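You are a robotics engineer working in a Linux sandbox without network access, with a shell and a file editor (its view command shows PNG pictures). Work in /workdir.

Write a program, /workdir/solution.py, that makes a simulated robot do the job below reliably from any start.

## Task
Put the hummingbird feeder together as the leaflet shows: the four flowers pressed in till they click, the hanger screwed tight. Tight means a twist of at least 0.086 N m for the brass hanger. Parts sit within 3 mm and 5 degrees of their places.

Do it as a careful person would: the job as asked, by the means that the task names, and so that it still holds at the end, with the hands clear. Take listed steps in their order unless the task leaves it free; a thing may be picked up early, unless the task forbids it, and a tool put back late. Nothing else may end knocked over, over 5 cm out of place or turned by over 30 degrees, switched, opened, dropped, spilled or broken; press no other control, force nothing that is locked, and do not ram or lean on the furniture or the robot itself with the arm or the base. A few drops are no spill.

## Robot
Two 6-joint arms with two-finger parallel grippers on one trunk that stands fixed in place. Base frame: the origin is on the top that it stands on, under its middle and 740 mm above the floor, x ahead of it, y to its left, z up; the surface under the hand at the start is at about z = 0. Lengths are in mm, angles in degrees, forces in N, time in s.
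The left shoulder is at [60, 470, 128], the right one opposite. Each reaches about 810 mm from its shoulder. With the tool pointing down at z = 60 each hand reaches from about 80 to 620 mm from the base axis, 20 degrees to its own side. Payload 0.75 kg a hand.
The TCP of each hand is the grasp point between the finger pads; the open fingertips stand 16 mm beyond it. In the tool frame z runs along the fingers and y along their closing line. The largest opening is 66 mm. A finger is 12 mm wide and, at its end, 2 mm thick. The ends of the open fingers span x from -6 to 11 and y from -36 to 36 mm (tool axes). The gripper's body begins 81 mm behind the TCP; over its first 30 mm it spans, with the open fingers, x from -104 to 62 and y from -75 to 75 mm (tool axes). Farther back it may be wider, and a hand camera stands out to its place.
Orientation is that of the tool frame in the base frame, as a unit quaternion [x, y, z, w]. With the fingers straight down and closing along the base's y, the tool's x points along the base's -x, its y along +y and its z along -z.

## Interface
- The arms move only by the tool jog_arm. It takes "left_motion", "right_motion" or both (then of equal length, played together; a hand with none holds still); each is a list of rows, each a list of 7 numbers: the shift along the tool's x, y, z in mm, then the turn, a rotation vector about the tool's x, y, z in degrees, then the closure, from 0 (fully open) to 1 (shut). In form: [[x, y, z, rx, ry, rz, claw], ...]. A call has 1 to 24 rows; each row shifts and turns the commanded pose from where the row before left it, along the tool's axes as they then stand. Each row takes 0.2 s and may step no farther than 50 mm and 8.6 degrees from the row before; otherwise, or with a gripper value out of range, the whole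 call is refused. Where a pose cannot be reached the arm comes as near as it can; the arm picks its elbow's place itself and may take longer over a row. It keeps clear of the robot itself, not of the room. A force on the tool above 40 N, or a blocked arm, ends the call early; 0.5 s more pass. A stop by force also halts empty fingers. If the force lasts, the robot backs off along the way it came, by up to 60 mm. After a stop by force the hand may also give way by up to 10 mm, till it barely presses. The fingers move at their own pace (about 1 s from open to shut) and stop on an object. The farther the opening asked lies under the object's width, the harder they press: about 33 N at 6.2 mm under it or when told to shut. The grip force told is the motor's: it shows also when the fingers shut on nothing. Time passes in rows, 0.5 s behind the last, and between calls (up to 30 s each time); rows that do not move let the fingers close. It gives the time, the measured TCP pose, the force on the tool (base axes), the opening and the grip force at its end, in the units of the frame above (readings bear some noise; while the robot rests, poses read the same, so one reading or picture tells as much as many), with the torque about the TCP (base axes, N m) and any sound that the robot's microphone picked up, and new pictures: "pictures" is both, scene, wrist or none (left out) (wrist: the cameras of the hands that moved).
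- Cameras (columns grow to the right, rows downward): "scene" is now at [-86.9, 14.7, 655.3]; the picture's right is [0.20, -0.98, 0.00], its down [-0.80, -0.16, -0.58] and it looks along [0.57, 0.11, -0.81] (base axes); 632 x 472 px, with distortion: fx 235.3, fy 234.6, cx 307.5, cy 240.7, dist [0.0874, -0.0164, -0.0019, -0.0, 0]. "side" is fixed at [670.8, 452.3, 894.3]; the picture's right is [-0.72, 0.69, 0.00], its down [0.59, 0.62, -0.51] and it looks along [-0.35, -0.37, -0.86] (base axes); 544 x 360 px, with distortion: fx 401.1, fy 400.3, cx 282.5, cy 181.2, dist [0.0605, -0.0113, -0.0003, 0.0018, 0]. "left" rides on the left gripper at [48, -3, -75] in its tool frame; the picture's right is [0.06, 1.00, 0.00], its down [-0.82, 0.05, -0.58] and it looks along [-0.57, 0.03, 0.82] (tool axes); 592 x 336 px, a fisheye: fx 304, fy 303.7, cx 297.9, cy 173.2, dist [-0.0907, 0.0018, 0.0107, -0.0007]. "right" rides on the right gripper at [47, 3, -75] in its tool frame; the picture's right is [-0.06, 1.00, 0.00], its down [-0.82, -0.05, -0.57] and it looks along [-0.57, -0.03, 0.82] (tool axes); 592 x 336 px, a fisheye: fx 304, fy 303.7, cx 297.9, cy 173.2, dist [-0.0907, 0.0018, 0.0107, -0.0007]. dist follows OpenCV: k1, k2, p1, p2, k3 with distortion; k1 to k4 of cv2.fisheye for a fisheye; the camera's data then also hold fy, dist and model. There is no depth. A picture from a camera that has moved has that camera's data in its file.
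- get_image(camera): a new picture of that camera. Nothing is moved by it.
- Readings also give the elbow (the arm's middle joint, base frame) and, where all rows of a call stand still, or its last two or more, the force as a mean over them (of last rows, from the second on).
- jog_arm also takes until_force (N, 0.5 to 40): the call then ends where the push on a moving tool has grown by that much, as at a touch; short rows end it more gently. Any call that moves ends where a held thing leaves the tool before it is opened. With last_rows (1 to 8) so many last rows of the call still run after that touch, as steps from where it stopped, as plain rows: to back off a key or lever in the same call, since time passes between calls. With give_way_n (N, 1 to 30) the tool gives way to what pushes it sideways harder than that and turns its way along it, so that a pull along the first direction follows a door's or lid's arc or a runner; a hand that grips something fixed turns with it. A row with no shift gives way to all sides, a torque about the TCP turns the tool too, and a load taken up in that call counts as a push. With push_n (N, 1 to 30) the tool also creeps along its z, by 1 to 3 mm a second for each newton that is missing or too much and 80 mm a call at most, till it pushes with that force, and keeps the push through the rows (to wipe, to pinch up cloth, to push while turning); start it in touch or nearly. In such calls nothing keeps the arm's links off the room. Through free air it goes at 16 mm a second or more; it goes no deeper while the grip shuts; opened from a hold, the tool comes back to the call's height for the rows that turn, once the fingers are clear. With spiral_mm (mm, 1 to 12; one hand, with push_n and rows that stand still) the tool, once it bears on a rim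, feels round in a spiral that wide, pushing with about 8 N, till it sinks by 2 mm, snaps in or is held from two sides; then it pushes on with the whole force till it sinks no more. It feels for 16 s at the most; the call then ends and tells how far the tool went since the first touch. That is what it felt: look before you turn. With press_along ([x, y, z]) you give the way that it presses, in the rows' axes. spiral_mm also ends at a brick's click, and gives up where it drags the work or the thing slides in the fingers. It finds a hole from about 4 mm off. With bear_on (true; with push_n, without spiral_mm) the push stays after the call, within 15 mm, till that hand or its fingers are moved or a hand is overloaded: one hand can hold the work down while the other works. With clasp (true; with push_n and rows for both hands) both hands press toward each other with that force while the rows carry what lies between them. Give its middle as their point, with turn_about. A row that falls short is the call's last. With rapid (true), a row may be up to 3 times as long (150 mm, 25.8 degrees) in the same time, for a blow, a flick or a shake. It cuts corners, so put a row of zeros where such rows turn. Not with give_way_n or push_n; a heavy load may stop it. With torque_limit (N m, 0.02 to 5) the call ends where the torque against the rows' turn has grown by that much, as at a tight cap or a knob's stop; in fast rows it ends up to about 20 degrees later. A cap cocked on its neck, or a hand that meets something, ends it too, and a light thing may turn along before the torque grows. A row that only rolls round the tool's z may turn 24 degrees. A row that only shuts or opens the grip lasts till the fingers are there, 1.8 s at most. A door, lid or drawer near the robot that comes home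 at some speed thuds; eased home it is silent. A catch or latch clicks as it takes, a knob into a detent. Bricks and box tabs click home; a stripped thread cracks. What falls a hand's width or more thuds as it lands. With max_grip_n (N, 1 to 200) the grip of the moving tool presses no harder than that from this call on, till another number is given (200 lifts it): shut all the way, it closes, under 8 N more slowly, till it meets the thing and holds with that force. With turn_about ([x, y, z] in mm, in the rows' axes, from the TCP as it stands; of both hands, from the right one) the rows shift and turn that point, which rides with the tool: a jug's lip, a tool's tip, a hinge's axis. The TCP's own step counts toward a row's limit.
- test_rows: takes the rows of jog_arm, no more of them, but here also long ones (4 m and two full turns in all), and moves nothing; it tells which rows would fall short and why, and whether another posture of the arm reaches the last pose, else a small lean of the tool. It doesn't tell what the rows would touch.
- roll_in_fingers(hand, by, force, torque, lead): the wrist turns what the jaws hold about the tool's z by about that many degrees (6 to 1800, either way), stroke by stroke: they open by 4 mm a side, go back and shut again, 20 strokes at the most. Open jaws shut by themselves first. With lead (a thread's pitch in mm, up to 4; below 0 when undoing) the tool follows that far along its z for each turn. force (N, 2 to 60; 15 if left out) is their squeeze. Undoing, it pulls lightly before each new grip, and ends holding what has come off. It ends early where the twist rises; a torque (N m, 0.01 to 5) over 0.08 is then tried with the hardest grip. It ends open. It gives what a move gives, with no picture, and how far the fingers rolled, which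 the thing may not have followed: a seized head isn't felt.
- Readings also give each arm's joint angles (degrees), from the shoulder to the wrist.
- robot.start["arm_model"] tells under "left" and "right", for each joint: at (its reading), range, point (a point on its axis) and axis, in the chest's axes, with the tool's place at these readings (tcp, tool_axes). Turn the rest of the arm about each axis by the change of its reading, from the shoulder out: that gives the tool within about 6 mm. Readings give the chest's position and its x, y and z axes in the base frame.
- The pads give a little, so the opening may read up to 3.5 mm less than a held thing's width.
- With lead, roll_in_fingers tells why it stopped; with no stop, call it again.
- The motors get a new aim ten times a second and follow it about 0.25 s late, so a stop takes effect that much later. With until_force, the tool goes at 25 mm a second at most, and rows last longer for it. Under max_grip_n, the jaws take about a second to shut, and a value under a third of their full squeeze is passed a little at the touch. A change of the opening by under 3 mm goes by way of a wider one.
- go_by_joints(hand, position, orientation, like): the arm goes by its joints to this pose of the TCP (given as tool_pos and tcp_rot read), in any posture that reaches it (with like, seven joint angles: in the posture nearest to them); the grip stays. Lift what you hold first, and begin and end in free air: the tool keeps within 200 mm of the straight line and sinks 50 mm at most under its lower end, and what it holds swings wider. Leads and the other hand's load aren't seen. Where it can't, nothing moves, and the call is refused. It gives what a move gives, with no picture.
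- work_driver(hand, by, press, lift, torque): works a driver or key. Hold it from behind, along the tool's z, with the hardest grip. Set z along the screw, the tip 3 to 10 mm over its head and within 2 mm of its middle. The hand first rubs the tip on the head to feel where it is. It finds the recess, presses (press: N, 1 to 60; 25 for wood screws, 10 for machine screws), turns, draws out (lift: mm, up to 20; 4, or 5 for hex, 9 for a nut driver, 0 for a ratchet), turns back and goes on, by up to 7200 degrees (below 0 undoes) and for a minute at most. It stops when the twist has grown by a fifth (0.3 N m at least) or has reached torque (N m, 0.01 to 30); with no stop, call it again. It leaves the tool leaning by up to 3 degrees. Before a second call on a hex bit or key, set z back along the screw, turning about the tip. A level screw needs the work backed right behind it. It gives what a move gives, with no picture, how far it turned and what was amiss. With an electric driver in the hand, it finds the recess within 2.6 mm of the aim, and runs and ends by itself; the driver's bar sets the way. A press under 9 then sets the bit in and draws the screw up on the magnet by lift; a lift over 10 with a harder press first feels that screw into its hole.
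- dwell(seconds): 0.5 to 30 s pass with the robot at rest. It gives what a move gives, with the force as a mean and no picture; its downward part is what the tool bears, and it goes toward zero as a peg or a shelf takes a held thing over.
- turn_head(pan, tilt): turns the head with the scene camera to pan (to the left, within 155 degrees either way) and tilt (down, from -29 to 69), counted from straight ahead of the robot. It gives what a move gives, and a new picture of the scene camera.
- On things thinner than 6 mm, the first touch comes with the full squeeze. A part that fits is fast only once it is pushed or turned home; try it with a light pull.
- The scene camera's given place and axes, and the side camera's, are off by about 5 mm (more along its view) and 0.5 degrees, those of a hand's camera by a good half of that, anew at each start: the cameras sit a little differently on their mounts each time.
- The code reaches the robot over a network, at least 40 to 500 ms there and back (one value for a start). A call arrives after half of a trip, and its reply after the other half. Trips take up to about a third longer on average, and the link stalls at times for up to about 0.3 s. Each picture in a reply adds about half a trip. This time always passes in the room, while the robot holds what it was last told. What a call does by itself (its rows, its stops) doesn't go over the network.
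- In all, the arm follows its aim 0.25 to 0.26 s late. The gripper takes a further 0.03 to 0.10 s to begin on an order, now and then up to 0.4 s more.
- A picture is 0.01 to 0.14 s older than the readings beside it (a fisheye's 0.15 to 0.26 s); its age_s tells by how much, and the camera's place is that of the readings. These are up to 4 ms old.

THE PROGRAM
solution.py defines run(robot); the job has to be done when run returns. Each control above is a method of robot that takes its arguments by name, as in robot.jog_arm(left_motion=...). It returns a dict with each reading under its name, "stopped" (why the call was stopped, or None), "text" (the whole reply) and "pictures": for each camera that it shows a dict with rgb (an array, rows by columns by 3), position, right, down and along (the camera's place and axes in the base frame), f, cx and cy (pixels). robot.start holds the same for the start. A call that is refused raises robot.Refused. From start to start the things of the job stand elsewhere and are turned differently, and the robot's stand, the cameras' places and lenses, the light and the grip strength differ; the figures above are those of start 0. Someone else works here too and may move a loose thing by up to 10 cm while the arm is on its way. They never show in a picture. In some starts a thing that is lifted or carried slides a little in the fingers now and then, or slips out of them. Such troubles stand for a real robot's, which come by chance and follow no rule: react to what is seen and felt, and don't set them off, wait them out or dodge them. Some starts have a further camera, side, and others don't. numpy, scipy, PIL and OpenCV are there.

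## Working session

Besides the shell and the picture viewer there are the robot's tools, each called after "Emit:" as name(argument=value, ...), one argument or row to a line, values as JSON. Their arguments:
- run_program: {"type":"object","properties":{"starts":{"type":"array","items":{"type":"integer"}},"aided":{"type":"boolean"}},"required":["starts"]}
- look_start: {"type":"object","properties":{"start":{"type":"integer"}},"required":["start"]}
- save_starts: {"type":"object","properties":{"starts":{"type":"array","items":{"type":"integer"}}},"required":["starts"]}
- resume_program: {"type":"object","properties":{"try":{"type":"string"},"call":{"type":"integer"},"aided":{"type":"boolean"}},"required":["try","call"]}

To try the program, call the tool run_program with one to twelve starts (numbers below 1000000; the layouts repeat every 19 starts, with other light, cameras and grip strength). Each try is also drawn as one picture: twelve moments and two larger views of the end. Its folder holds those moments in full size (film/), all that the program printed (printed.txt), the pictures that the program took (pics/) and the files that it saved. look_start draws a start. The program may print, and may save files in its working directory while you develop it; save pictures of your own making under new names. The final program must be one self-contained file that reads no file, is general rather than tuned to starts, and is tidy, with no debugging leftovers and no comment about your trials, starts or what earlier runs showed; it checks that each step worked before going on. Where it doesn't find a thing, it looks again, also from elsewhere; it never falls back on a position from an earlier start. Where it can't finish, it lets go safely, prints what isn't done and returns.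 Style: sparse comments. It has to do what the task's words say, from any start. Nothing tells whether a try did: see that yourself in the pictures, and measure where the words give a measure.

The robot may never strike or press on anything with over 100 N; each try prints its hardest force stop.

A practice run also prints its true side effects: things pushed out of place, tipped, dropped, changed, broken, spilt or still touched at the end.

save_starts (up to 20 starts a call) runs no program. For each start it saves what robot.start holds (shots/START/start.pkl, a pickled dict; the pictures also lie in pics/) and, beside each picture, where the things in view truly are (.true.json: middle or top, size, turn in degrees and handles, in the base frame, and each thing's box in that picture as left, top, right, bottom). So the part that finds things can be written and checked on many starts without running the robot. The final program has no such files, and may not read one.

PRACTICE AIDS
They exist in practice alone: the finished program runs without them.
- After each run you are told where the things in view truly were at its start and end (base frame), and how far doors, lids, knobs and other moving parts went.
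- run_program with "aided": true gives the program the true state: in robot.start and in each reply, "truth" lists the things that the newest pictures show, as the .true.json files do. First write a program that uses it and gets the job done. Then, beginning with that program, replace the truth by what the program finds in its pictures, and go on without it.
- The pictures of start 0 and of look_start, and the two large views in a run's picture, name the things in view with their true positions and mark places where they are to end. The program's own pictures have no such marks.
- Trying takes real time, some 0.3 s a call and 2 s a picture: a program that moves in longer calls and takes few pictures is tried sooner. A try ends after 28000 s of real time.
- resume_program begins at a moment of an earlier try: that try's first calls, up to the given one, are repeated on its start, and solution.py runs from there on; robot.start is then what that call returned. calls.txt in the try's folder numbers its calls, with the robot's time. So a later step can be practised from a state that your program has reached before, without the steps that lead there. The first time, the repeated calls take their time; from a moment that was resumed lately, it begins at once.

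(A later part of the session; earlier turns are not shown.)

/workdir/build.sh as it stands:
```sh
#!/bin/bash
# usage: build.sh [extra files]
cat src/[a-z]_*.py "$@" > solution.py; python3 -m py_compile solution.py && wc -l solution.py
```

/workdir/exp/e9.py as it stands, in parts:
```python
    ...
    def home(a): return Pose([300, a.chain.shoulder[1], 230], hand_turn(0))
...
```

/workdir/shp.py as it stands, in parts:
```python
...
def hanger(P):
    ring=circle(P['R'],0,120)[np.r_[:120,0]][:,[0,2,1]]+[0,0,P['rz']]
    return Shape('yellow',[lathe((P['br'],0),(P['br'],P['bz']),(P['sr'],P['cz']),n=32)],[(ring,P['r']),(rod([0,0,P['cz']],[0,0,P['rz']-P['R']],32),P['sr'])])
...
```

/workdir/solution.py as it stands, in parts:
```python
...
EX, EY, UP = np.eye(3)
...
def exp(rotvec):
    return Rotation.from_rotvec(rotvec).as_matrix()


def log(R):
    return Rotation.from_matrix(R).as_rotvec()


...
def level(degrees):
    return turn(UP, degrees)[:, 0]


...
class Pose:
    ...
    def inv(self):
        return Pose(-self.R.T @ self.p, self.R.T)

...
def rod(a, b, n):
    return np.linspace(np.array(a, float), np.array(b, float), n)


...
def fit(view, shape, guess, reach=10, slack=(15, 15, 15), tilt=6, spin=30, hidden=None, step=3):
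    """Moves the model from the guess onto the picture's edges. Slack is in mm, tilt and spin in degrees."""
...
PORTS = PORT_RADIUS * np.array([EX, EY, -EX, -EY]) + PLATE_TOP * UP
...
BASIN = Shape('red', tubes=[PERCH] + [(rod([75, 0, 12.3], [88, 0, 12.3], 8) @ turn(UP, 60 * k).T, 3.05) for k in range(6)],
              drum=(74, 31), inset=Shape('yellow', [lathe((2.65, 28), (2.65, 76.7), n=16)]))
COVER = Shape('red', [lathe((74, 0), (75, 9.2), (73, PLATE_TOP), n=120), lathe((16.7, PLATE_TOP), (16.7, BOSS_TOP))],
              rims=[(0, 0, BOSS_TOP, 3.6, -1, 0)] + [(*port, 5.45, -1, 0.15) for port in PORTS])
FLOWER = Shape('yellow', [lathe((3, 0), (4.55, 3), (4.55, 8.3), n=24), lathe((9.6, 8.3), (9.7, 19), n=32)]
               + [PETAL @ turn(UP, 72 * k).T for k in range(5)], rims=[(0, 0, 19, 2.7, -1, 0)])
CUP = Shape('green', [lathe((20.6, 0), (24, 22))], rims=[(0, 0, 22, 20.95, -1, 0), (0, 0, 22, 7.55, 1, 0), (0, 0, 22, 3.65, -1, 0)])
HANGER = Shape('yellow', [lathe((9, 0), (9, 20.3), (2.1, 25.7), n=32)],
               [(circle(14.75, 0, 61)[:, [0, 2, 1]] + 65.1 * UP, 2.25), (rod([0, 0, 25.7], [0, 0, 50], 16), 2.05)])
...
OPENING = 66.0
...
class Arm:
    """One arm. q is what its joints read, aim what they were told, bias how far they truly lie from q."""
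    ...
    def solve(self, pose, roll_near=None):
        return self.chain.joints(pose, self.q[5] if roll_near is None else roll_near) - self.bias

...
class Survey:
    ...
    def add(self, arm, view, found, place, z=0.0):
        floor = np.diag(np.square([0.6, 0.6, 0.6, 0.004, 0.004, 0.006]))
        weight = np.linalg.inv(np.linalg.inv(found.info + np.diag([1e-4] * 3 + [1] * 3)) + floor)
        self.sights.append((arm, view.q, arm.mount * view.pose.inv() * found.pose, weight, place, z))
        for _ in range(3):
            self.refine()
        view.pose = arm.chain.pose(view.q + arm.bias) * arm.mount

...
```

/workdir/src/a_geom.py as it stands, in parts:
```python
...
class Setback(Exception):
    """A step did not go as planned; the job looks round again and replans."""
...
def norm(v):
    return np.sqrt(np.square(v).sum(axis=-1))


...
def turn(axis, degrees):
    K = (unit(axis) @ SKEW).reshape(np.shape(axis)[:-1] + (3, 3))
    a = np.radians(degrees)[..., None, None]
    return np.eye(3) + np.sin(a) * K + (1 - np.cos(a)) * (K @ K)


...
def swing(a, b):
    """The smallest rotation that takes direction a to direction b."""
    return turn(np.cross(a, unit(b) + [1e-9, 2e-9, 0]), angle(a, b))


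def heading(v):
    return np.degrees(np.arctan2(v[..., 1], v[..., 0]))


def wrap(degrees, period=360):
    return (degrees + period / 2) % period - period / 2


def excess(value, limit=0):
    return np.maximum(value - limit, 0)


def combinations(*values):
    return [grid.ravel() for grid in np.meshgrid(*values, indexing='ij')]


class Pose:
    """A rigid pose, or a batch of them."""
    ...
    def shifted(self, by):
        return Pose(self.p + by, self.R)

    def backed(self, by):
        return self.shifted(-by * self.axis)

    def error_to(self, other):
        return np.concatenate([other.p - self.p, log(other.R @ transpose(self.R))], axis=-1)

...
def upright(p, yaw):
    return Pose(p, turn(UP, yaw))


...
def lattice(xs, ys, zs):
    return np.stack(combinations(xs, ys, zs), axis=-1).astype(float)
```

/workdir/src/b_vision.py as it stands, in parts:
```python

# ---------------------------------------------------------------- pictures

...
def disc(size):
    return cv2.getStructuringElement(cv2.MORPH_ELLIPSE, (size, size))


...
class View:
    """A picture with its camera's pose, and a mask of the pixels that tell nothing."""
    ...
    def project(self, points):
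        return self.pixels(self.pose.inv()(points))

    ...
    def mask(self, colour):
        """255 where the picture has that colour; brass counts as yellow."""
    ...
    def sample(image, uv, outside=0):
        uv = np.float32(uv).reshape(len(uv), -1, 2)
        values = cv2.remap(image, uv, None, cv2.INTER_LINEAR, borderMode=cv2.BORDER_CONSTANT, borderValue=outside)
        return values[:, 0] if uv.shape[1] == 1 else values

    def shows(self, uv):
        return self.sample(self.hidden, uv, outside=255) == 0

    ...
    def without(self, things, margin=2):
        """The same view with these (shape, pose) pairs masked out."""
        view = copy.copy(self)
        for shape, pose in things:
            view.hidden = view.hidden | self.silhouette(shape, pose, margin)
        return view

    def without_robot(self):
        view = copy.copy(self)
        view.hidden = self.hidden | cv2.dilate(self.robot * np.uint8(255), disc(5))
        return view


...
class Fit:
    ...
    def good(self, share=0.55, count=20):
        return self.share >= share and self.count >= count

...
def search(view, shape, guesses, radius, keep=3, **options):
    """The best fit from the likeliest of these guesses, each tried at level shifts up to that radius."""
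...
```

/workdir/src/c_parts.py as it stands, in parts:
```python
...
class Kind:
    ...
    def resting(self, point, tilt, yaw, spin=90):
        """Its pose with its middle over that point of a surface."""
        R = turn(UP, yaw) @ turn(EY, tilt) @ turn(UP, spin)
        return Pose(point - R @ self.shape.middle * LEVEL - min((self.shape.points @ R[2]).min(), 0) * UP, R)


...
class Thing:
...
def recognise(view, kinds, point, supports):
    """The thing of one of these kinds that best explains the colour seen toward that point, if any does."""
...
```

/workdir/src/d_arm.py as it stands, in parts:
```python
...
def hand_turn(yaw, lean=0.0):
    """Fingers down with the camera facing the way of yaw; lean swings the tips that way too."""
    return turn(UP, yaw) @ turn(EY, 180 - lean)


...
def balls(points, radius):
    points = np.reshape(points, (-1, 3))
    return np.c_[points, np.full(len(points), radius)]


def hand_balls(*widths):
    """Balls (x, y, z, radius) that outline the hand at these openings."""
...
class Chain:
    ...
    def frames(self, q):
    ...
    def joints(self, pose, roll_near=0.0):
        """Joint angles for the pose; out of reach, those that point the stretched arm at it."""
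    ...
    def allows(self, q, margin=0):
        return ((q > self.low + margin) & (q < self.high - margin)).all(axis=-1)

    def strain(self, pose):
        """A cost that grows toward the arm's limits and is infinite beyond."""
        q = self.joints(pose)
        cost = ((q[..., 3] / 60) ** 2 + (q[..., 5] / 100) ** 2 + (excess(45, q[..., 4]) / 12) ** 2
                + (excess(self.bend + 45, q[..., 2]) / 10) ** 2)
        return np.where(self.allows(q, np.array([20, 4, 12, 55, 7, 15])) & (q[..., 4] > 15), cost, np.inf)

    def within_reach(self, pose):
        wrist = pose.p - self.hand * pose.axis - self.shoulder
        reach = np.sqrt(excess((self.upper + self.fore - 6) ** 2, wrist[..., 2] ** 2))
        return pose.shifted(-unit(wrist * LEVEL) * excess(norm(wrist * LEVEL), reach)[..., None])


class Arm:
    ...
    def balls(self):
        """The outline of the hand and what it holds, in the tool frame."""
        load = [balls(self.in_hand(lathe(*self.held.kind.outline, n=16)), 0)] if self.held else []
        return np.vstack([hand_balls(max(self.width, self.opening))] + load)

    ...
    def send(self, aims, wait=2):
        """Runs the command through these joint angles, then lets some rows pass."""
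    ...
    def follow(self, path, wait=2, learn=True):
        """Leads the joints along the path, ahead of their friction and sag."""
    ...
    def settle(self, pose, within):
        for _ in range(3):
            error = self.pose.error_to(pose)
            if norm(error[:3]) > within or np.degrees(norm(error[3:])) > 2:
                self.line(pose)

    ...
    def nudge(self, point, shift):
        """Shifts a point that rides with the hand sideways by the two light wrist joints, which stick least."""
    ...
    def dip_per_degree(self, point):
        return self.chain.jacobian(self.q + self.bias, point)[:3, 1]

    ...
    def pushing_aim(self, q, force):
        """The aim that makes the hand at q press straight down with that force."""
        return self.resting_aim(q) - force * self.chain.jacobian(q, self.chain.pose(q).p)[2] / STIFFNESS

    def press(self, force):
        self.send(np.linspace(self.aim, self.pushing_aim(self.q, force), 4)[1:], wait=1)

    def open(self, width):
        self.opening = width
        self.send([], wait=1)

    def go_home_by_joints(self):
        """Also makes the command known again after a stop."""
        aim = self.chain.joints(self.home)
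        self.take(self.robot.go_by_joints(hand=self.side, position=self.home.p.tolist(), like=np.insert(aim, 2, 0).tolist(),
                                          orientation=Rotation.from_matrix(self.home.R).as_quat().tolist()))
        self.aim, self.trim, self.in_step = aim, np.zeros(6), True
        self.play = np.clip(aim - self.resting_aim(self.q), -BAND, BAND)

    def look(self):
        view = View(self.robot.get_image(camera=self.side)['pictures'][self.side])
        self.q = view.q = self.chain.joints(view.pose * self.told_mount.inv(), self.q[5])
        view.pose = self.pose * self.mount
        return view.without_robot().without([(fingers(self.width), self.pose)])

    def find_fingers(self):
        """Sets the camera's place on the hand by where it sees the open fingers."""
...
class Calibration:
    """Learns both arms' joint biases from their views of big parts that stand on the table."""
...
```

```bash
cd /workdir; cat > src/e_room.py <<'E'


# ---------------------------------------------------------------- the table

CELL = 3.0
XS, YS = np.arange(-30, 1000, CELL), np.arange(-780, 780, CELL)


def from_above(view, image, z):
    return view.sample(image, view.project(lattice(XS, YS, z)).reshape(len(XS), len(YS), 2))


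def square(size):
    return np.ones((int(size / CELL),) * 2, np.uint8)


def pressure(gaps, margin):
    return (excess(margin, gaps) ** 2).sum(axis=-1)


class Room:
    """What stands where, and how the hands can move among it."""

    def __init__(self, arms):
        self.arms = arms
        self.loose, self.feeder = [], []
        self.board = self.tall = None
        self.fixtures = [(0, 0, 45, 900)] + [(*arm.chain.shoulder[:2], *size) for arm in arms for size in ((105, 30), (65, 175))]

    @property
    def things(self):
        return self.feeder + self.loose

    def partner(self, arm):
        return self.arms[1 - self.arms.index(arm)]

    def place(self, thing, pose):
        """Notes a thing's new pose; the parts of the feeder move as one."""
        change = pose * thing.pose.inv()
        for part in self.feeder if thing in self.feeder else [thing]:
            part.pose = change * part.pose

    def chart(self, view):
        """Finds the drying board, and takes wide stretches of busy picture (the leaflet, the wall) as tall."""
        shades = np.log(cv2.GaussianBlur(view.rgb, (0, 0), 1) + 0.1 * view.light)
        slope = np.hypot(*np.gradient(shades, axis=(0, 1))).max(axis=2)
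        calm = np.median(view.sample(slope, view.project(lattice(range(120, 480, 10), range(-300, 300, 10), 0))))
        busy = cv2.morphologyEx(np.uint8(slope > max(4 * calm, 0.02)) * np.uint8(255), cv2.MORPH_CLOSE, disc(21))
        tall = cv2.morphologyEx(np.uint8(from_above(view, busy & ~view.hidden, 0) > 127), cv2.MORPH_OPEN, square(240))
        tall[XS < 400] = 0
        self.tall = np.minimum(cv2.distanceTransform(1 - tall, cv2.DIST_L2, 5) * CELL, 500)
        wood = np.uint8(from_above(view, view.mask('wood'), BOARD_TOP) > 127) & (1 - tall)
        wood = cv2.morphologyEx(cv2.morphologyEx(wood, cv2.MORPH_CLOSE, disc(7)), cv2.MORPH_OPEN, disc(17))
        for outline in cv2.findContours(wood, cv2.RETR_EXTERNAL, cv2.CHAIN_APPROX_SIMPLE)[0]:
            corners = np.array([XS[0], YS[0]]) + CELL * cv2.boxPoints(cv2.minAreaRect(outline))[:, ::-1]
            sides = np.array(sorted(np.diff(corners[:3], axis=0), key=norm, reverse=True))
            if abs(norm(sides) - 2 * BOARD_HALF).max() < 45:
                self.board = upright([*corners.mean(axis=0), 0], heading(sides[0]))
                self.refit_board(view)

    def refit_board(self, view):
        found = fit([view], BOARD, self.board, slack=(8, 8, 0.3), tilt=0.2, spin=3)
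        if found.good(0.5, 60):
            self.board = upright(found.pose.p * LEVEL, found.pose.yaw)

    def from_tall(self, points):
        if self.tall is None:
            return np.full(points.shape[:-1], 500.0)
        cells = (points[..., 1::-1] - [YS[0], XS[0]]) / CELL
        return View.sample(self.tall, cells.reshape(-1, *cells.shape[-2:]), outside=500).reshape(points.shape[:-1])

    def from_board(self, points):
        if self.board is None:
            return np.full(points.shape[:-1], 500.0)
        outside = abs(self.board.inv()(points)[..., :2]) - BOARD_HALF
        return norm(excess(outside)) + np.minimum(outside.max(axis=-1), 0)

    def leads(self, view, kind):
        """Points toward which the view shows a patch like that kind's, the clearest first."""
        inner, outer = kind.footprint
        ticks = np.arange(-int(outer / CELL) - 8, int(outer / CELL) + 9) * CELL
        r = np.hypot(ticks, ticks[:, None])
        core, guard = (r >= inner) & (r <= outer), (r > outer + 10) & (r < outer + 22)
        colour = from_above(view, view.mask(kind.shape.colour) & ~view.hidden, kind.marks[0])
        score = cv2.filter2D(np.float32(colour) / 255, -1, core / core.sum() - guard / guard.sum()) * (self.tall > 10)
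        score[(XS > 680) | (XS < 0)] = 0
        points = []
        while score.max() > 0.15 and len(points) < 9:
            i, j = np.unravel_index(np.argmax(score), score.shape)
            points.append(np.array([XS[i], YS[j], kind.marks[0]]))
            score[np.hypot(XS[:, None] - XS[i], YS - YS[j]) < outer + 12] = 0
        return points

    def isolate(self, view, thing):
        """The view without whatever might be taken for that thing or might hide it."""
        others = [other for other in self.things if other is not thing and other not in self.feeder[:2]]
        colour = thing.kind.shape.colour
        return view.without([(other.kind.shape, other.pose) for other in others if colour in ('red', other.kind.shape.colour)])

    def unexplained(self, view, colour, margin):
        pieces = [(shape, thing.pose) for thing in self.things for shape in (thing.kind.shape, thing.kind.shape.inset)]
        return view.without([(shape, pose) for shape, pose in pieces if shape and shape.colour == colour], margin)

    def gaps(self, poses, outline, ignore=None):
        """For each pose of this outline of balls: its gap to the table, then to each thing in the room."""
        points, radii = np.float32(poses(outline[:, :3])), outline[:, 3]
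        x, y, z = np.moveaxis(points, -1, 0)

        def gap(level, top):
            return (np.maximum(level, z - top) - radii).min(axis=-1)

        gaps = [gap(-np.inf, 0), gap(self.from_tall(points) - 8, 290), gap(self.from_board(points), BOARD_TOP)]
        gaps += [gap(np.hypot(x - cx, y - cy) - r, top) for cx, cy, r, top in self.fixtures]
        for thing in self.things:
            if thing is not ignore and not (ignore in self.feeder and thing in self.feeder and radii.max() > 60):
                discs = [(r, *thing.pose(height * UP)) for r, height in thing.kind.outline]
                slant = norm(thing.pose.axis[:2])
                gaps.append(np.min([gap(np.hypot(x - cx, y - cy) - r, cz + r * slant) for r, cx, cy, cz in discs], axis=0))
        return np.stack(gaps, axis=-1)

    def gap_to_partner(self, arm, poses, outline):
        other = self.partner(arm)
        hand, (_, _, joints) = other.balls(), other.chain.frames(other.q + other.bias)
        body = np.vstack([np.c_[other.pose(hand[:, :3]), hand[:, 3]], balls(rod(joints[2], joints[3], 8), 45)])
        distance, nearest = cKDTree(body[:, :3]).query(poses(outline[:, :3]))
        return (distance - body[nearest, 3] - outline[:, 3]).min(axis=-1)[..., None]

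    def travel(self, arm, goal):
        """Goes up, across and down; no higher than needed, so that what slips does not fall far."""
        chain, outline = arm.chain, arm.balls()
        start, end = arm.q + arm.bias, chain.joints(goal)
        if not chain.allows(end - arm.bias):
            raise Setback(f'the {arm.side} arm cannot reach')
        ends = chain.pose(np.array([start, end]))
        all_known = len(self.things) == 1 + sum(kind.count for kind in STEPS)
        floor = 25 if arm.held and all_known else 115
        routes = []
        for height in range(0, 331, 22):
            tops = chain.joints(chain.within_reach(ends.shifted(excess(height, ends.p[:, 2:]) * UP)), np.array([start[5], end[5]]))
            poses = chain.pose(np.vstack([np.linspace(*tops, 16), np.linspace(start, tops[0], 4), np.linspace(end, tops[1], 4)]))
            gaps = np.c_[self.gaps(poses, outline, arm.held), self.gap_to_partner(arm, poses, outline)]
            across, legs, given = gaps[:16].min(axis=0), gaps[16:].min(axis=0), gaps[[16, 20]].min(axis=0)
            cost = height + pressure(across[:1], floor) + pressure(across[1:], 28) + 10 * pressure(legs, np.minimum(given, 15))
            if chain.allows(tops - arm.bias).all() and (across > np.minimum(given - 2, 0)).all():
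                routes.append((cost, [top for top, q in zip(tops, (start, end)) if abs(top - q).max() > 0.1] + [end]))
        if not routes:
            raise Setback(f'no clear way for the {arm.side} arm')
        arm.follow(np.array(min(routes, key=lambda route: route[0])[1]))

    def face(self, arm, point, distance, lean, yaw=0):
        """Brings the hand's camera to look at the point, as nearly from that side as there is room."""
        yaws, leans = combinations(np.arange(-90, 91, 15), np.arange(-30, 56, 5))
        R = hand_turn(heading(point - arm.chain.shoulder) + yaws, leans)
        hands = Pose(point - R @ (arm.mount.p + distance * SIGHT), R)
        gaps = np.c_[self.gaps(hands, arm.balls(), arm.held), self.gap_to_partner(arm, hands, arm.balls())]
        sight = balls(arm.mount.p + np.outer(np.linspace(0, distance - 35, 12), SIGHT), 0)
        cost = (arm.chain.strain(hands) + ((leans - lean) / 8) ** 2 + ((yaws - yaw) / 25) ** 2 + pressure(gaps[:, :1], 110) / 50
                + pressure(gaps[:, 1:], 40) / 50 + pressure(self.gap_to_partner(arm, hands, sight), 20) / 20)
        cost[gaps.min(axis=1) < 8] = np.inf
        if np.isinf(cost.min()):
            raise Setback(f'the {arm.side} hand has no room to look')
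        self.travel(arm, hands[np.argmin(cost)])

    def park(self, *arms):
        for arm in arms:
            if abs(arm.q + arm.bias - arm.chain.joints(arm.home)).max() > 8:
                self.travel(arm, arm.home)
            if not arm.in_step:
                arm.go_home_by_joints()


def locate(view, thing, radius, **options):
    """The thing's fit near where it was; if that is poor, the best one within that radius."""
    found = fit([view], thing.kind.shape, thing.pose, **options)
    if found.good(0.8):
        return found
    return max(found, search(view, thing.kind.shape, [thing.pose], radius, **options), key=lambda f: f.share * f.count)


class Finder:
    """Keeps the room up to date: the head camera gives leads, and a hand's camera follows them up."""

    def __init__(self, robot, room):
        self.robot, self.room = robot, room
        self.calibration = Calibration(room.arms)
        self.hints = []
        self.basin_seen = False

    def missing(self, kinds):
        if BASIN in kinds:
            return [] if self.basin_seen else [BASIN]
        return [kind for kind in kinds if sum(thing.kind is kind for thing in self.room.things) < kind.count]

    def forget(self, thing):
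        if thing in self.room.feeder:
            self.basin_seen = False
        else:
            self.room.loose.remove(thing)
        self.hints.append((thing.kind, thing.pose.p * LEVEL + 15 * UP))

    def survey(self, needed):
        room = self.room
        room.park(*room.arms)
        view = View(self.robot.turn_head(pan=0, tilt=55)['pictures']['scene']).without_robot()
        if room.tall is None:
            room.chart(view)
        for thing in room.feeder[:1] + room.loose:
            if not any(arm.held is thing for arm in room.arms) and not self.still_there(view, thing):
                self.forget(thing)
        hints, self.hints = self.hints, []
        for kinds in ([BASIN], [COVER], [CUP], [FLOWER, HANGER]):
            for point in self.places_to_look(view, kinds, [point for kind, point in hints if kind in kinds], needed):
                if not self.missing(kinds):
                    break
                self.inspect(point, kinds)
            if not self.basin_seen:
                raise Setback('the basin is not to be seen')

    def still_there(self, view, thing):
        marks = view.project(thing.pose(np.outer(thing.kind.marks, UP)))
        return any(norm(view.project(point) - marks).min() < 8 for point in self.room.leads(view, thing.kind))

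    def places_to_look(self, view, kinds, hints, needed):
        room, colour = self.room, kinds[0].shape.colour
        for point in room.leads(view if BASIN in kinds else room.unexplained(view, colour, 5), kinds[-1]):
            if BASIN in kinds or room.unexplained(view, colour, 6).shows(view.project([point]))[0]:
                yield point
        yield from hints
        if room.board is not None and HANGER in kinds:
            yield from room.board([[-55, 0, 30], [55, 0, 30]])
        for point in lattice(range(130, 600, 150), range(-525, 526, 150), 15):
            if BASIN not in kinds and (needed not in kinds or any(thing.kind is needed for thing in room.loose)):
                break
            if room.from_tall(point[None])[0] > 0 and room.gaps(Pose(point), balls(20 * UP, 0))[3:8].min() > 20:
                yield point

    def supports(self, point):
        """The heights of what a part seen toward that point might rest on."""
        room = self.room
        outside = room.from_board(point[None])[0]
        heights = [0] * bool(outside > -40) + [BOARD_TOP] * bool(outside < 50)
        if len(room.feeder) > 1 and norm(point - room.feeder[0].pose.p) < 140:
            heights += [FLOWER.mouth] + [HANGER.seat + 2] * (room.feeder[-1].kind is CUP)
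        return heights

    def inspect(self, point, kinds):
        room, colour = self.room, kinds[0].shape.colour
        arm = min(room.arms, key=lambda arm: norm(point - arm.chain.shoulder) + 1000 * bool(arm.held))
        room.face(arm, point, 290 if BASIN in kinds else 240, 30 if BASIN in kinds else 10)
        view = arm.look()
        if room.from_board(point[None])[0] < 80:
            room.refit_board(view)
        while self.missing(kinds):
            rest = view if BASIN in kinds else room.unexplained(view, colour, 3)
            spots = [spot for spot in room.leads(rest, self.missing(kinds)[-1]) if norm(spot - point) < 120]
            sightings = (recognise(rest, self.missing(kinds), spot, self.supports(spot)) for spot in spots[:4])
            kind, found = next(filter(None, sightings), (None, None))
            if kind is None:
                break
            if kind is BASIN:
                self.found_basin(arm, view, found)
            else:
                room.loose.append(Thing(kind, found.pose))
                self.register(room.loose[-1], [(arm, view, found)])

    def found_basin(self, arm, view, found):
        room = self.room
        if not room.feeder:
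            room.feeder.append(Thing(BASIN, upright(found.pose.p * LEVEL, found.pose.yaw)))
        basin = room.feeder[0]
        spin = basin.pose.yaw - found.pose.yaw
        found.pose = found.pose * upright([0, 0, 0], spin - wrap(spin, BASIN.period))
        self.register(basin, [(arm, view, found)])
        self.basin_seen = True

    def register(self, thing, sights):
        """Takes a thing's pose from (arm, view, fit) triples; big things on the table also calibrate the arms."""
        pose = sights[0][2].pose
        if thing.kind is BASIN or thing.kind is COVER and pose.p[2] < 8 and pose.tilt < 4:
            pose = self.calibration.add(thing, sights)
        self.room.place(thing, pose)

    def calibrate(self):
        """Both hands look at the basin together, from several sides."""
        room, basin = self.room, self.room.feeder[0]
        for yaw, lean in ((0, 30), (-35, 35), (35, 25)):
            for arm in room.arms:
                room.face(arm, basin.pose(20 * UP), 290, lean, yaw)
            views = [(arm, room.isolate(arm.look(), basin)) for arm in room.arms]
            sights = [(arm, view, locate(view, basin, 120, tilt=8)) for arm, view in views]
            if not all(found.good(0.6, 100) for _, _, found in sights):
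                self.forget(basin)
                raise Setback('the basin is not where it was')
            self.register(basin, sights)
E
cat > src/f_plan.py <<'E'


# ---------------------------------------------------------------- planning

REGRASP = 16


def hand_on(grip, pose, R):
    """The hand, turned by R, that has the part at this pose in that grip."""
    return Pose(pose(grip.height * UP) - R @ np.array(grip.pinch, float), R)


def stance(pose):
    return 0 if pose.tilt < 20 else 180 if pose.tilt > 160 else pose.tilt


class Planner:
    """Chooses the arm, the hold and, where no hold suits both ends, a place on the table to regrasp at."""

    def __init__(self, room):
        self.room = room
        self.daring = 0
        self.random = np.random.default_rng(0)

    def ways(self, thing, pose, placing=False, back=60):
        """By arm and hold: the cost of the easiest hand that has the thing at this pose, and that hand."""
        kind, tilt = thing.kind, stance(pose)
        if tilt % 180:
            yaws, tilts = heading(pose.axis) + np.array([180, 0]), np.array([tilt, -tilt])
        else:
            yaws, tilts = pose.yaw + np.arange(0, 360, 15), np.full(24, tilt)
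        leans = wrap(np.array([[lean] for _, lean in kind.holds]) + tilts)
        R = hand_turn(yaws, leans)
        hands = Pose([hand_on(grip, pose, turns).p for (grip, _), turns in zip(kind.holds, R)], R)
        chains = [arm.chain for arm in self.room.arms]
        costs = np.array([(chain.strain(hands) + chain.strain(hands.backed(back))) / 2 for chain in chains])
        costs += np.where(abs(leans) < 60, (leans / 14) ** 2, np.inf) + self.daring * self.random.random(costs.shape)
        for grip in kind.grips:
            rows = np.array([[other is grip] for other, _ in kind.holds])
            if grip.yaw is not None and not placing:
                costs[:, rows & (abs(wrap(yaws - heading(pose.R[:, 1]) + 90 - grip.yaw, 180)) > 14)] = np.inf
            rows = rows & np.isfinite(costs).any(axis=0)
            if rows.any():
                gaps = self.room.gaps(hands[rows], hand_balls(grip.opening, grip.width), thing)
                costs[:, rows] += np.where((gaps[:, 0] > -1.5) & (gaps[:, 1:].min(axis=1) > 0),
                                           12 * np.exp(-excess(gaps[:, 1:]) / 5).sum(axis=1) + grip.cost, np.inf)
        return costs.min(axis=2), hands[np.arange(len(leans)), costs.argmin(axis=2)]

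    def free_spots(self, thing):
        """A few well spread places with room for the thing and a leaning hand."""
        spots = lattice(range(190, 480, 20), range(-340, 341, 20), 0)
        gaps = self.room.gaps(Pose(spots), balls(-100 * UP, thing.kind.radius), thing)[:, 1:].min(axis=1)
        score = np.where(gaps > 25, np.minimum(gaps, 110) - 0.1 * norm(spots - thing.pose.p), -np.inf)
        for _ in range(5):
            if np.isfinite(score.max()):
                spot = spots[np.argmax(score)]
                score[norm(spots - spot) < 130] = -np.inf
                yield spot

    def stages(self, thing):
        """Poses to let go of it in, each with the costs of putting it there and of taking it up again."""
        kind = thing.kind
        for spot in self.free_spots(thing):
            for tilt in (tilt for tilt in kind.tilts if tilt < 180):
                for yaw in range(0, 360, 30) if tilt else [0]:
                    again = self.ways(thing, kind.resting(spot, tilt, yaw), placing=True)[0]
                    # A part that rests on its side also settles there when let go a little beyond level.
                    for release in (tilt, 100) if 0 < tilt < 90 else [tilt]:
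                        pose = kind.resting(spot, release, yaw)
                        yield (pose, *self.ways(thing, pose, placing=True), again + 20 * (kind is FLOWER and not tilt))

    def plan(self, thing, seats, start, regrasp=False):
        """The cheapest (arm, hold), given their costs at the start; then the next pose, its hand, and whether it is a seat."""
        kind = thing.kind
        too_steep = np.where([abs(lean) > kind.max_lean for _, lean in kind.holds], np.inf, 0)
        targets = []
        for seat in seats:
            costs, hands = self.ways(thing, seat, placing=True, back=kind.mouth - kind.seat + 35)
            targets.append((seat, costs + too_steep, hands))
        onward = np.array([costs for _, costs, _ in targets])
        if regrasp or (start + onward).min() > REGRASP:
            stages = list(self.stages(thing))
            targets += [stage[:3] for stage in stages]
            direct, put, take = onward, *(np.reshape([stage[k] for stage in stages], (-1, *start.shape)) for k in (1, 3))
            for _ in range(3):
                rest = REGRASP + (take + onward.min(axis=0)).min(axis=(1, 2), initial=np.inf)
                onward = np.concatenate([direct, put + rest[:, None, None]])
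            onward[:len(seats)] += 1000 * regrasp
        total = start + onward
        if np.isinf(total.min()):
            raise Setback(f'no way to handle the {kind.name}')
        target, arm, hold = np.unravel_index(np.argmin(total), total.shape)
        return arm, hold, targets[target][0], targets[target][2][arm, hold], target < len(seats)

    def basin_spot(self, basin):
        """The free place for the basin that both arms reach best, and how far it and the present one fall short."""
        spots = np.vstack([lattice(range(140, 480, 10), range(-250, 251, 10), 0), basin.pose.p * LEVEL])
        gaps = self.room.gaps(Pose(spots), balls(-200 * UP, BASIN.radius), basin)[:, 1:].min(axis=1)
        left, right = (norm((spots - arm.chain.shoulder) * LEVEL) for arm in self.room.arms)
        lack = excess(right, 505) + 0.7 * excess(left, 525) + 2 * excess(215, norm(spots))
        best = np.argmin(np.where(gaps > 12, lack + 0.3 * excess(35, gaps) + 0.05 * (left + right), np.inf))
        return spots[best], lack[best], lack[-1]
E
cat > src/g_job.py <<'E'


# ---------------------------------------------------------------- the job

HOVER, DIP = 4.0, 10.0
TIGHT = 0.16


def reconcile(things, sights):
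    """The poses of a part and of the part it goes on, from (view, thing, fit) triples, with each view's own error taken out."""
    centre = things[0].pose.p
    spread = [30] * 3 + [1] * 3 + [30, 30, 0.2, 0.002, 0.002, 1] + ([1.5] * 3 + [0.007] * 3) * 2
    H, g = np.diag(1 / np.square(spread)), np.zeros(24)
    for k, view, thing, found in sights:
        middle = Pose(thing.kind.shape.middle)
        guess = thing.pose * middle
        J = np.zeros((6, 24))
        for first in (6 * things.index(thing), 12 + 6 * k):
            J[:, first:first + 6] = np.eye(6)
            J[:3, first + 3:first + 6] = np.cross(np.eye(3), guess.p - centre).T
        weighted = J.T @ np.linalg.inv(found.spread(view, thing.kind))
        H += weighted @ J
        g += weighted @ guess.error_to(found.pose * middle)
    steps = np.linalg.solve(H, g).reshape(4, 6)
    return [Pose(centre + step[:3], exp(step[3:])) * thing.pose.shifted(-centre) for thing, step in zip(things, steps)]


class Job:
    def __init__(self, robot):
        self.robot = robot
        self.arms = [Arm(robot, side) for side in ('left', 'right')]
        self.room = Room(self.arms)
        self.finder, self.planner = Finder(robot, self.room), Planner(self.room)
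        self.calibrated = False
        self.setbacks = self.misses = 0
        self.twists = []

    def remaining(self):
        fitted = [thing.kind for thing in self.room.feeder]
        return [kind for kind in STEPS for _ in range(kind.count - fitted.count(kind))]

    def run(self):
        rounds = 0
        while self.remaining() and self.setbacks < 8 and rounds < 60:
            rounds += 1
            self.planner.daring = 2 * self.setbacks
            if not self.attempt(self.advance, self.remaining()[0]):
                self.setbacks += 1
                for arm in self.arms:
                    self.attempt(self.recover, arm)
        for arm in self.arms:
            if arm.held and not self.attempt(self.put_aside, arm):
                self.attempt(self.lower_and_let_go, arm)
            self.attempt(self.room.park, arm)
        if self.remaining():
            print('Not done:', ', '.join(kind.name for kind in self.remaining()))
        else:
            print('The feeder is put together.')

    def attempt(self, action, *arguments):
        try:
            action(*arguments)
            return True
        except (Setback, self.robot.Refused) as setback:
            print('Setback:', setback)
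            return False

    def advance(self, kind):
        """Looks round, then moves one thing: a part toward its seat, or the basin to where both arms reach it."""
        room, planner = self.room, self.planner
        if not self.calibrated:
            room.park(*self.arms)
            for arm in self.arms:
                arm.find_fingers()
            self.finder.survey(None, [[BASIN]])
            self.finder.calibrate()
            self.calibrated = True
        self.finder.survey(kind)
        arm = next((arm for arm in self.arms if arm.held), None)
        thing = arm.held if arm else self.choose(kind)
        seats = self.seats(thing)
        if not arm:
            costs, hands = planner.ways(thing, thing.pose)
            if thing.kind is HANGER and norm(thing.pose.p - seats[0].p) < 6:
                return self.resume_screwing(thing, costs, hands)
            k, hold = planner.plan(thing, seats, costs)[:2]
            arm = self.arms[k]
            self.grasp(arm, thing, thing.kind.holds[hold][0], hands[k, hold])
            arm.held, self.misses = thing, 0
            self.lift(arm)
        self.check_hold(arm, arm.look())
        target, hand, final = planner.plan(thing, seats, self.present_hold(arm), regrasp=self.misses > 1)[2:]
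        if final and thing.kind is not BASIN:
            self.mount(arm, target, hand)
        else:
            self.set_down(arm, target, hand)

    def choose(self, kind):
        basin = self.room.feeder[0]
        _, lack, present_lack = self.planner.basin_spot(basin)
        pressing = lack < 10 or kind is CUP or self.setbacks > 1
        if kind is not HANGER and present_lack > lack + (12 if pressing else 40):
            return basin
        between_arms = np.mean([arm.home.p for arm in self.arms], axis=0) - 80 * EX
        parts = sorted((thing for thing in self.room.loose if thing.kind is kind), key=lambda t: norm(t.pose.p - between_arms))
        if not parts:
            raise Setback(f'no {kind.name} is to be seen')
        return parts[self.setbacks // 3 % len(parts)]

    def seats(self, thing):
        kind, feeder = thing.kind, self.room.feeder
        if kind is BASIN:
            return [Pose(self.planner.basin_spot(thing)[0])]
        points = feeder[1].pose(PORTS) if kind is FLOWER else [feeder[0].pose.p]
        taken = [part.pose.p for part in feeder if part.kind is kind]
        return [Pose(point * LEVEL + kind.seat * UP) for point in points if all(norm((point - p) * LEVEL) > 20 for p in taken)]

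    # Taking and leaving

    def grasp(self, arm, thing, grip, hand):
        self.room.park(self.room.partner(arm))
        arm.opening = grip.opening
        self.room.travel(arm, hand.backed(60))
        arm.grip = grip
        for back in (22, 0):
            hand = self.retarget(arm, thing, hand)
            arm.line(hand.backed(back))
        self.close_on(arm, thing, hand)

    def retarget(self, arm, thing, hand):
        """Looks at the thing again, and gives the hand's pose for where it is now."""
        view = self.room.isolate(arm.look(), thing)
        found = locate(view, thing, 25, slack=(15, 15, 2), tilt=5 if stance(thing.pose) % 180 or thing.pose.p[2] > 19 else 1)
        if not found.good() or norm((found.pose.p - thing.pose.p) * LEVEL) > 14:
            self.finder.forget(thing)
            raise Setback(f'the {thing.kind.name} is not where it was')
        pose, line = found.pose, None
        self.room.place(thing, upright(pose.p, pose.yaw) if thing.kind is BASIN else pose)
        if stance(pose) % 180:
            line = heading(pose.axis) + 90
        elif arm.grip.yaw is not None:
            line = heading(pose.R[:, 1]) + arm.grip.yaw
        spin = 0 if line is None else wrap(line - heading(hand.R[:, 1]), 180)
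        return hand_on(arm.grip, pose, turn(UP, spin) @ hand.R)

    def close_on(self, arm, thing, hand):
        arm.settle(self.retarget(arm, thing, hand), 1.3)
        arm.in_hand = arm.pose.inv() * thing.pose
        arm.open(0)
        if abs(arm.width - arm.grip.width + 0.5) > 3.5:
            raise Setback(f'the {thing.kind.name} is not properly gripped')

    def lift(self, arm):
        part = arm.pose * arm.in_hand
        on_rod = norm((part.p - self.room.feeder[0].pose.p) * LEVEL) < 10 and arm.held.kind is not BASIN
        arm.line(arm.pose.shifted(max(20, on_rod * (arm.held.kind.mouth + 10 - part.p[2])) * UP))

    def check_hold(self, arm, view):
        """Sees how the thing lies in the fingers; it may have slid or swung."""
        thing = arm.held
        if not arm.holding:
            raise Setback(f'the {thing.kind.name} has left the fingers')
        view, shape = self.room.isolate(view, thing), thing.kind.shape
        found = fit([view], shape, arm.pose * arm.in_hand, tilt=10, spin=10)
        if not found.good(0.75):
            pinch = Pose(arm.grip.pinch)
            guesses = [arm.pose * pinch * Pose(slide * UP, turn(EY, pivot)) * pinch.inv() * arm.in_hand
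                       for slide, pivot in zip(*combinations([0, 7], [0, -15, 15, -35, 35, -60, 60]))]
            found = max(found, search(view, shape, guesses, 8, keep=6, tilt=10, spin=10), key=lambda f: f.share * f.count)
        if found.good(0.5):
            arm.in_hand = arm.pose.inv() * found.pose
        self.room.place(thing, arm.pose * arm.in_hand)
        return found

    def present_hold(self, arm):
        """Costs by arm and hold that leave only the one nearest to how the thing is held."""
        axis, holds = arm.in_hand.axis, arm.held.kind.holds
        lean = np.degrees(np.arctan2(axis[0], -axis[2]))
        off = [abs(wrap(lean - other)) + 1000 * (grip is not arm.grip) for grip, other in holds]
        costs = np.full((2, len(holds)), np.inf)
        costs[self.arms.index(arm), np.argmin(off)] = 0
        return costs

    def carrying_to(self, arm, target, hand):
        """The pose near that hand which has the held thing at the target's point and along its axis."""
        part = hand * arm.in_hand
        part = Pose(target.p, swing(part.axis, target.axis) @ part.R)
        if arm.held.kind is COVER:
            # The leaflet has the ports in line with the basin's spokes.
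            part = Pose(part.p, turn(UP, wrap(self.room.feeder[0].pose.yaw - part.yaw, 30)) @ part.R)
        return part * arm.in_hand.inv()

    def set_down(self, arm, target, hand):
        thing = arm.held
        self.room.travel(arm, self.carrying_to(arm, target.shifted(20 * UP), hand))
        self.check_hold(arm, arm.look())
        arm.line(self.carrying_to(arm, target.shifted(6 * UP), arm.pose), 7)
        arm.line(self.carrying_to(arm, target.shifted(-2 * UP), arm.pose), 3, learn=False)
        rest = arm.pose * arm.in_hand
        self.room.place(thing, Pose(rest.p * LEVEL + target.p * UP, swing(rest.axis, target.axis) @ rest.R))
        self.finder.forget(thing)
        self.let_go(arm)

    def let_go(self, arm):
        if arm.opening == 0:
            arm.press(0)
        arm.held = None
        arm.open(max(arm.grip.opening, min(arm.width + 10, OPENING) * (arm.opening == 0)))
        arm.grip = None
        arm.line(arm.chain.within_reach(arm.pose.backed(45)), 8)

    def recover(self, arm):
        """Brings the hand into free air after a setback, still holding what it holds."""
        if arm.held and arm.holding:
            self.lift(arm)
        elif arm.grip:
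            if arm.held:
                below = arm.pose * arm.in_hand
                self.room.place(arm.held, upright(below.p * LEVEL, below.yaw))
                self.finder.forget(arm.held)
            self.let_go(arm)

    def put_aside(self, arm):
        kind = arm.held.kind
        spots = [kind.resting(spot, tilt, yaw) for spot in self.planner.free_spots(arm.held)
                 for tilt in kind.tilts for yaw in range(0, 360 if tilt % 180 else 1, 45)]
        self.set_down(arm, *self.planner.plan(arm.held, spots or [kind.resting(arm.pose.p * LEVEL, 0, 0)], self.present_hold(arm))[2:4])

    def lower_and_let_go(self, arm):
        drop = self.room.gaps(arm.pose, arm.balls(), arm.held).min()
        arm.line(arm.pose.shifted(-excess(drop) * UP), learn=False)
        self.let_go(arm)

    # Putting together

    def measure(self, arm, thing, anchor):
        """Both hands' cameras tell where the thing is against the part it goes on."""
        views = [arm.look(), self.room.partner(arm).look()]
        if arm.held:
            self.check_hold(arm, views[0])
        sights = []
        for k, whole in enumerate(views):
            for subject, radius, tilt in ((thing, 8, 8), (anchor, 25, 1.5)):
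                view = self.room.isolate(whole, subject)
                found = locate(view, subject, radius, slack=6, tilt=tilt, spin=10)
                if found.good(0.5, 20 if subject is thing else 80):
                    sights.append((k, view, subject, found))
        for subject in (anchor, thing):
            if not any(sight[2] is subject for sight in sights):
                if subject is not arm.held:
                    self.finder.forget(subject)
                raise Setback(f'the {subject.kind.name} is not to be seen')
        thing.pose, base = reconcile([thing, anchor], sights)
        self.room.place(anchor, upright(base.p * LEVEL + anchor.kind.seat * UP, base.yaw))
        arm.in_hand = arm.pose.inv() * thing.pose

    def mount(self, arm, seat, hand):
        thing, room = arm.held, self.room
        kind, anchor = thing.kind, room.feeder[thing.kind is FLOWER]
        on_anchor = anchor.pose.inv() * seat
        depth = kind.mouth - kind.seat
        room.travel(arm, self.carrying_to(arm, seat.shifted((depth + 18) * UP), hand))
        room.face(room.partner(arm), seat.p * LEVEL + (0.6 * kind.mouth + 10) * UP, 250, 30)
        self.misses += 1
        arm.heard = ''
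        self.enter(arm, anchor, on_anchor.shifted(depth * UP))
        if kind is HANGER:
            return self.screw(arm, thing)
        arm.line(self.carrying_to(arm, (anchor.pose * on_anchor).shifted(-UP), arm.pose), 5, learn=False)
        for force in (9, 12, 15, 18) if kind is FLOWER else [7]:
            if 'snap' not in arm.heard:
                arm.press(force)
        thing.pose = Pose((anchor.pose * on_anchor).p, (arm.pose * arm.in_hand).R)
        self.let_go(arm)
        self.accept(arm, thing, anchor, on_anchor, 1 if kind is FLOWER and 'snap' not in arm.heard else 2.5)

    def enter(self, arm, anchor, mouth):
        """Lines the held part up over the mouth and dips it; after a miss it lifts and tries a little aside."""
        thing = arm.held
        for attempt in range(9):
            aside = turn(UP, 137.5 * attempt) @ EX * (0.4 + 0.15 * attempt) * (attempt > 1)
            self.line_up(arm, anchor, mouth.shifted(aside))
            before = arm.q
            arm.dip(thing.pose.p, thing.pose.p[2] - (anchor.pose * mouth).p[2] + DIP - HOVER)
            self.measure(arm, thing, anchor)
            off = thing.pose.p - (anchor.pose * mouth).p
            if off[2] < -1.7 and norm(off[:2]) < 3:
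                return
            arm.follow(np.array([np.r_[arm.q[0], before[1] - 0.1, arm.q[2:]]]) + arm.bias, learn=False)
        raise Setback(f'the {thing.kind.name} does not go in')

    def line_up(self, arm, anchor, mouth):
        thing = arm.held
        for _ in range(5):
            self.measure(arm, thing, anchor)
            sinking = arm.dip_per_degree(thing.pose.p)
            hover = (anchor.pose * mouth).shifted(HOVER * sinking / sinking[2])
            goal = self.carrying_to(arm, hover, arm.pose)
            shift = hover.p - thing.pose.p
            if norm(shift[:2]) > 5 or abs(shift[2]) > 2.2 or np.degrees(norm(arm.pose.error_to(goal)[3:])) > 2.2:
                if np.isinf(arm.chain.strain(goal)) or self.room.gaps(goal, hand_balls(arm.width), thing).min() < 0:
                    raise Setback(f'no room to line up the {thing.kind.name}')
                arm.line(goal, 6)
            else:
                arm.nudge(thing.pose.p, shift)
                if norm(shift[:2]) < 1.5:
                    return

    def accept(self, arm, thing, anchor, on_anchor, within):
        """Counts the part as fitted once it is seen to sit in its place."""
        self.measure(arm, thing, anchor)
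        seat = anchor.pose * on_anchor
        off = thing.pose.p - seat.p
        if norm(off[:2]) > 2.5 or abs(off[2]) > within or thing.pose.tilt > 4.5:
            raise Setback(f'the {thing.kind.name} does not sit right')
        thing.pose = upright(seat.p, thing.pose.yaw)
        self.room.loose.remove(thing)
        self.room.feeder.append(thing)
        self.setbacks = 0
        print(f'Fitted the {thing.kind.name}, {norm(off):.1f} mm from its place.')

    def resume_screwing(self, hanger, costs, hands):
        ring = HANGER.grips[0]
        hold = HANGER.holds.index((ring, 0))
        k = np.argmin(costs[:, hold])
        if np.isinf(costs[k, hold]):
            raise Setback('the hanger is out of reach')
        self.grasp(self.arms[k], hanger, ring, hands[k, hold])
        self.screw(self.arms[k], hanger)

    def screw(self, arm, hanger):
        """Half turns with regrips, pressing down so that the feeder does not turn along."""
        room, basin = self.room, self.room.feeder[0]
        room.park(room.partner(arm))
        arm.held = None
        for stroke in range(14):
            if self.stroke(arm, hanger, -150 - arm.q[5] if stroke == 0 else 0):
                break
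            arm.press(0)
            arm.open(50)
            arm.send([arm.aim - [0, 0, 0, 0, 0, 180]])
            self.close_on(arm, hanger, Pose(R=hand_turn(heading(arm.pose.R[:, 1]) - 90)))
        else:
            raise Setback('the hanger does not get tight')
        self.let_go(arm)
        room.face(room.partner(arm), basin.pose(70 * UP), 270, 30)
        self.accept(arm, hanger, basin, Pose(HANGER.seat * UP), 2)

    def stroke(self, arm, hanger, back):
        """Turns the hanger about its own axis to the wrist's end; True once the twist shows that it is tight."""
        start, roll, done = arm.pose, arm.q[5], 0
        centre = Pose((start * arm.in_hand).p)

        def twist(to, force):
            angles = np.linspace(done, to, int(abs(to - done) / 7.6) + 2)[1:]
            path = arm.chain.joints(centre * Pose(R=turn(UP, -angles)) * centre.inv() * start, roll + angles)
            arm.send([arm.pushing_aim(q, force) for q in path - arm.bias], wait=1)
            if not arm.holding:
                raise Setback('the hanger has left the fingers')
            hanger.pose = arm.pose * arm.in_hand
            return to

        done = twist(back, 5)
        while roll + done < 149:
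            free = np.median(self.twists + [0.08] * 3)
            seating = np.mean(self.twists[-2:] or 0) > free + 0.06
            done = twist(min(done + (6 if seating else 30), 150 - roll), 16 if seating else 12)
            self.twists.append(arm.twist)
            if len(self.twists) > 3 and np.mean(self.twists[-3:]) > free + TIGHT:
                return True
        return False


def run(robot):
    Job(robot).run()
E
python3 - <<'E'
s=open('/workdir/src/e_room.py').read()
s=s.replace("def survey(self, needed):","def survey(self, needed, groups=([BASIN], [COVER], [CUP], [FLOWER, HANGER])):")
s=s.replace("for kinds in ([BASIN], [COVER], [CUP], [FLOWER, HANGER]):","for kinds in groups:")
open('/workdir/src/e_room.py','w').write(s)
E
./build.sh
```

```text
1594 solution.py
```

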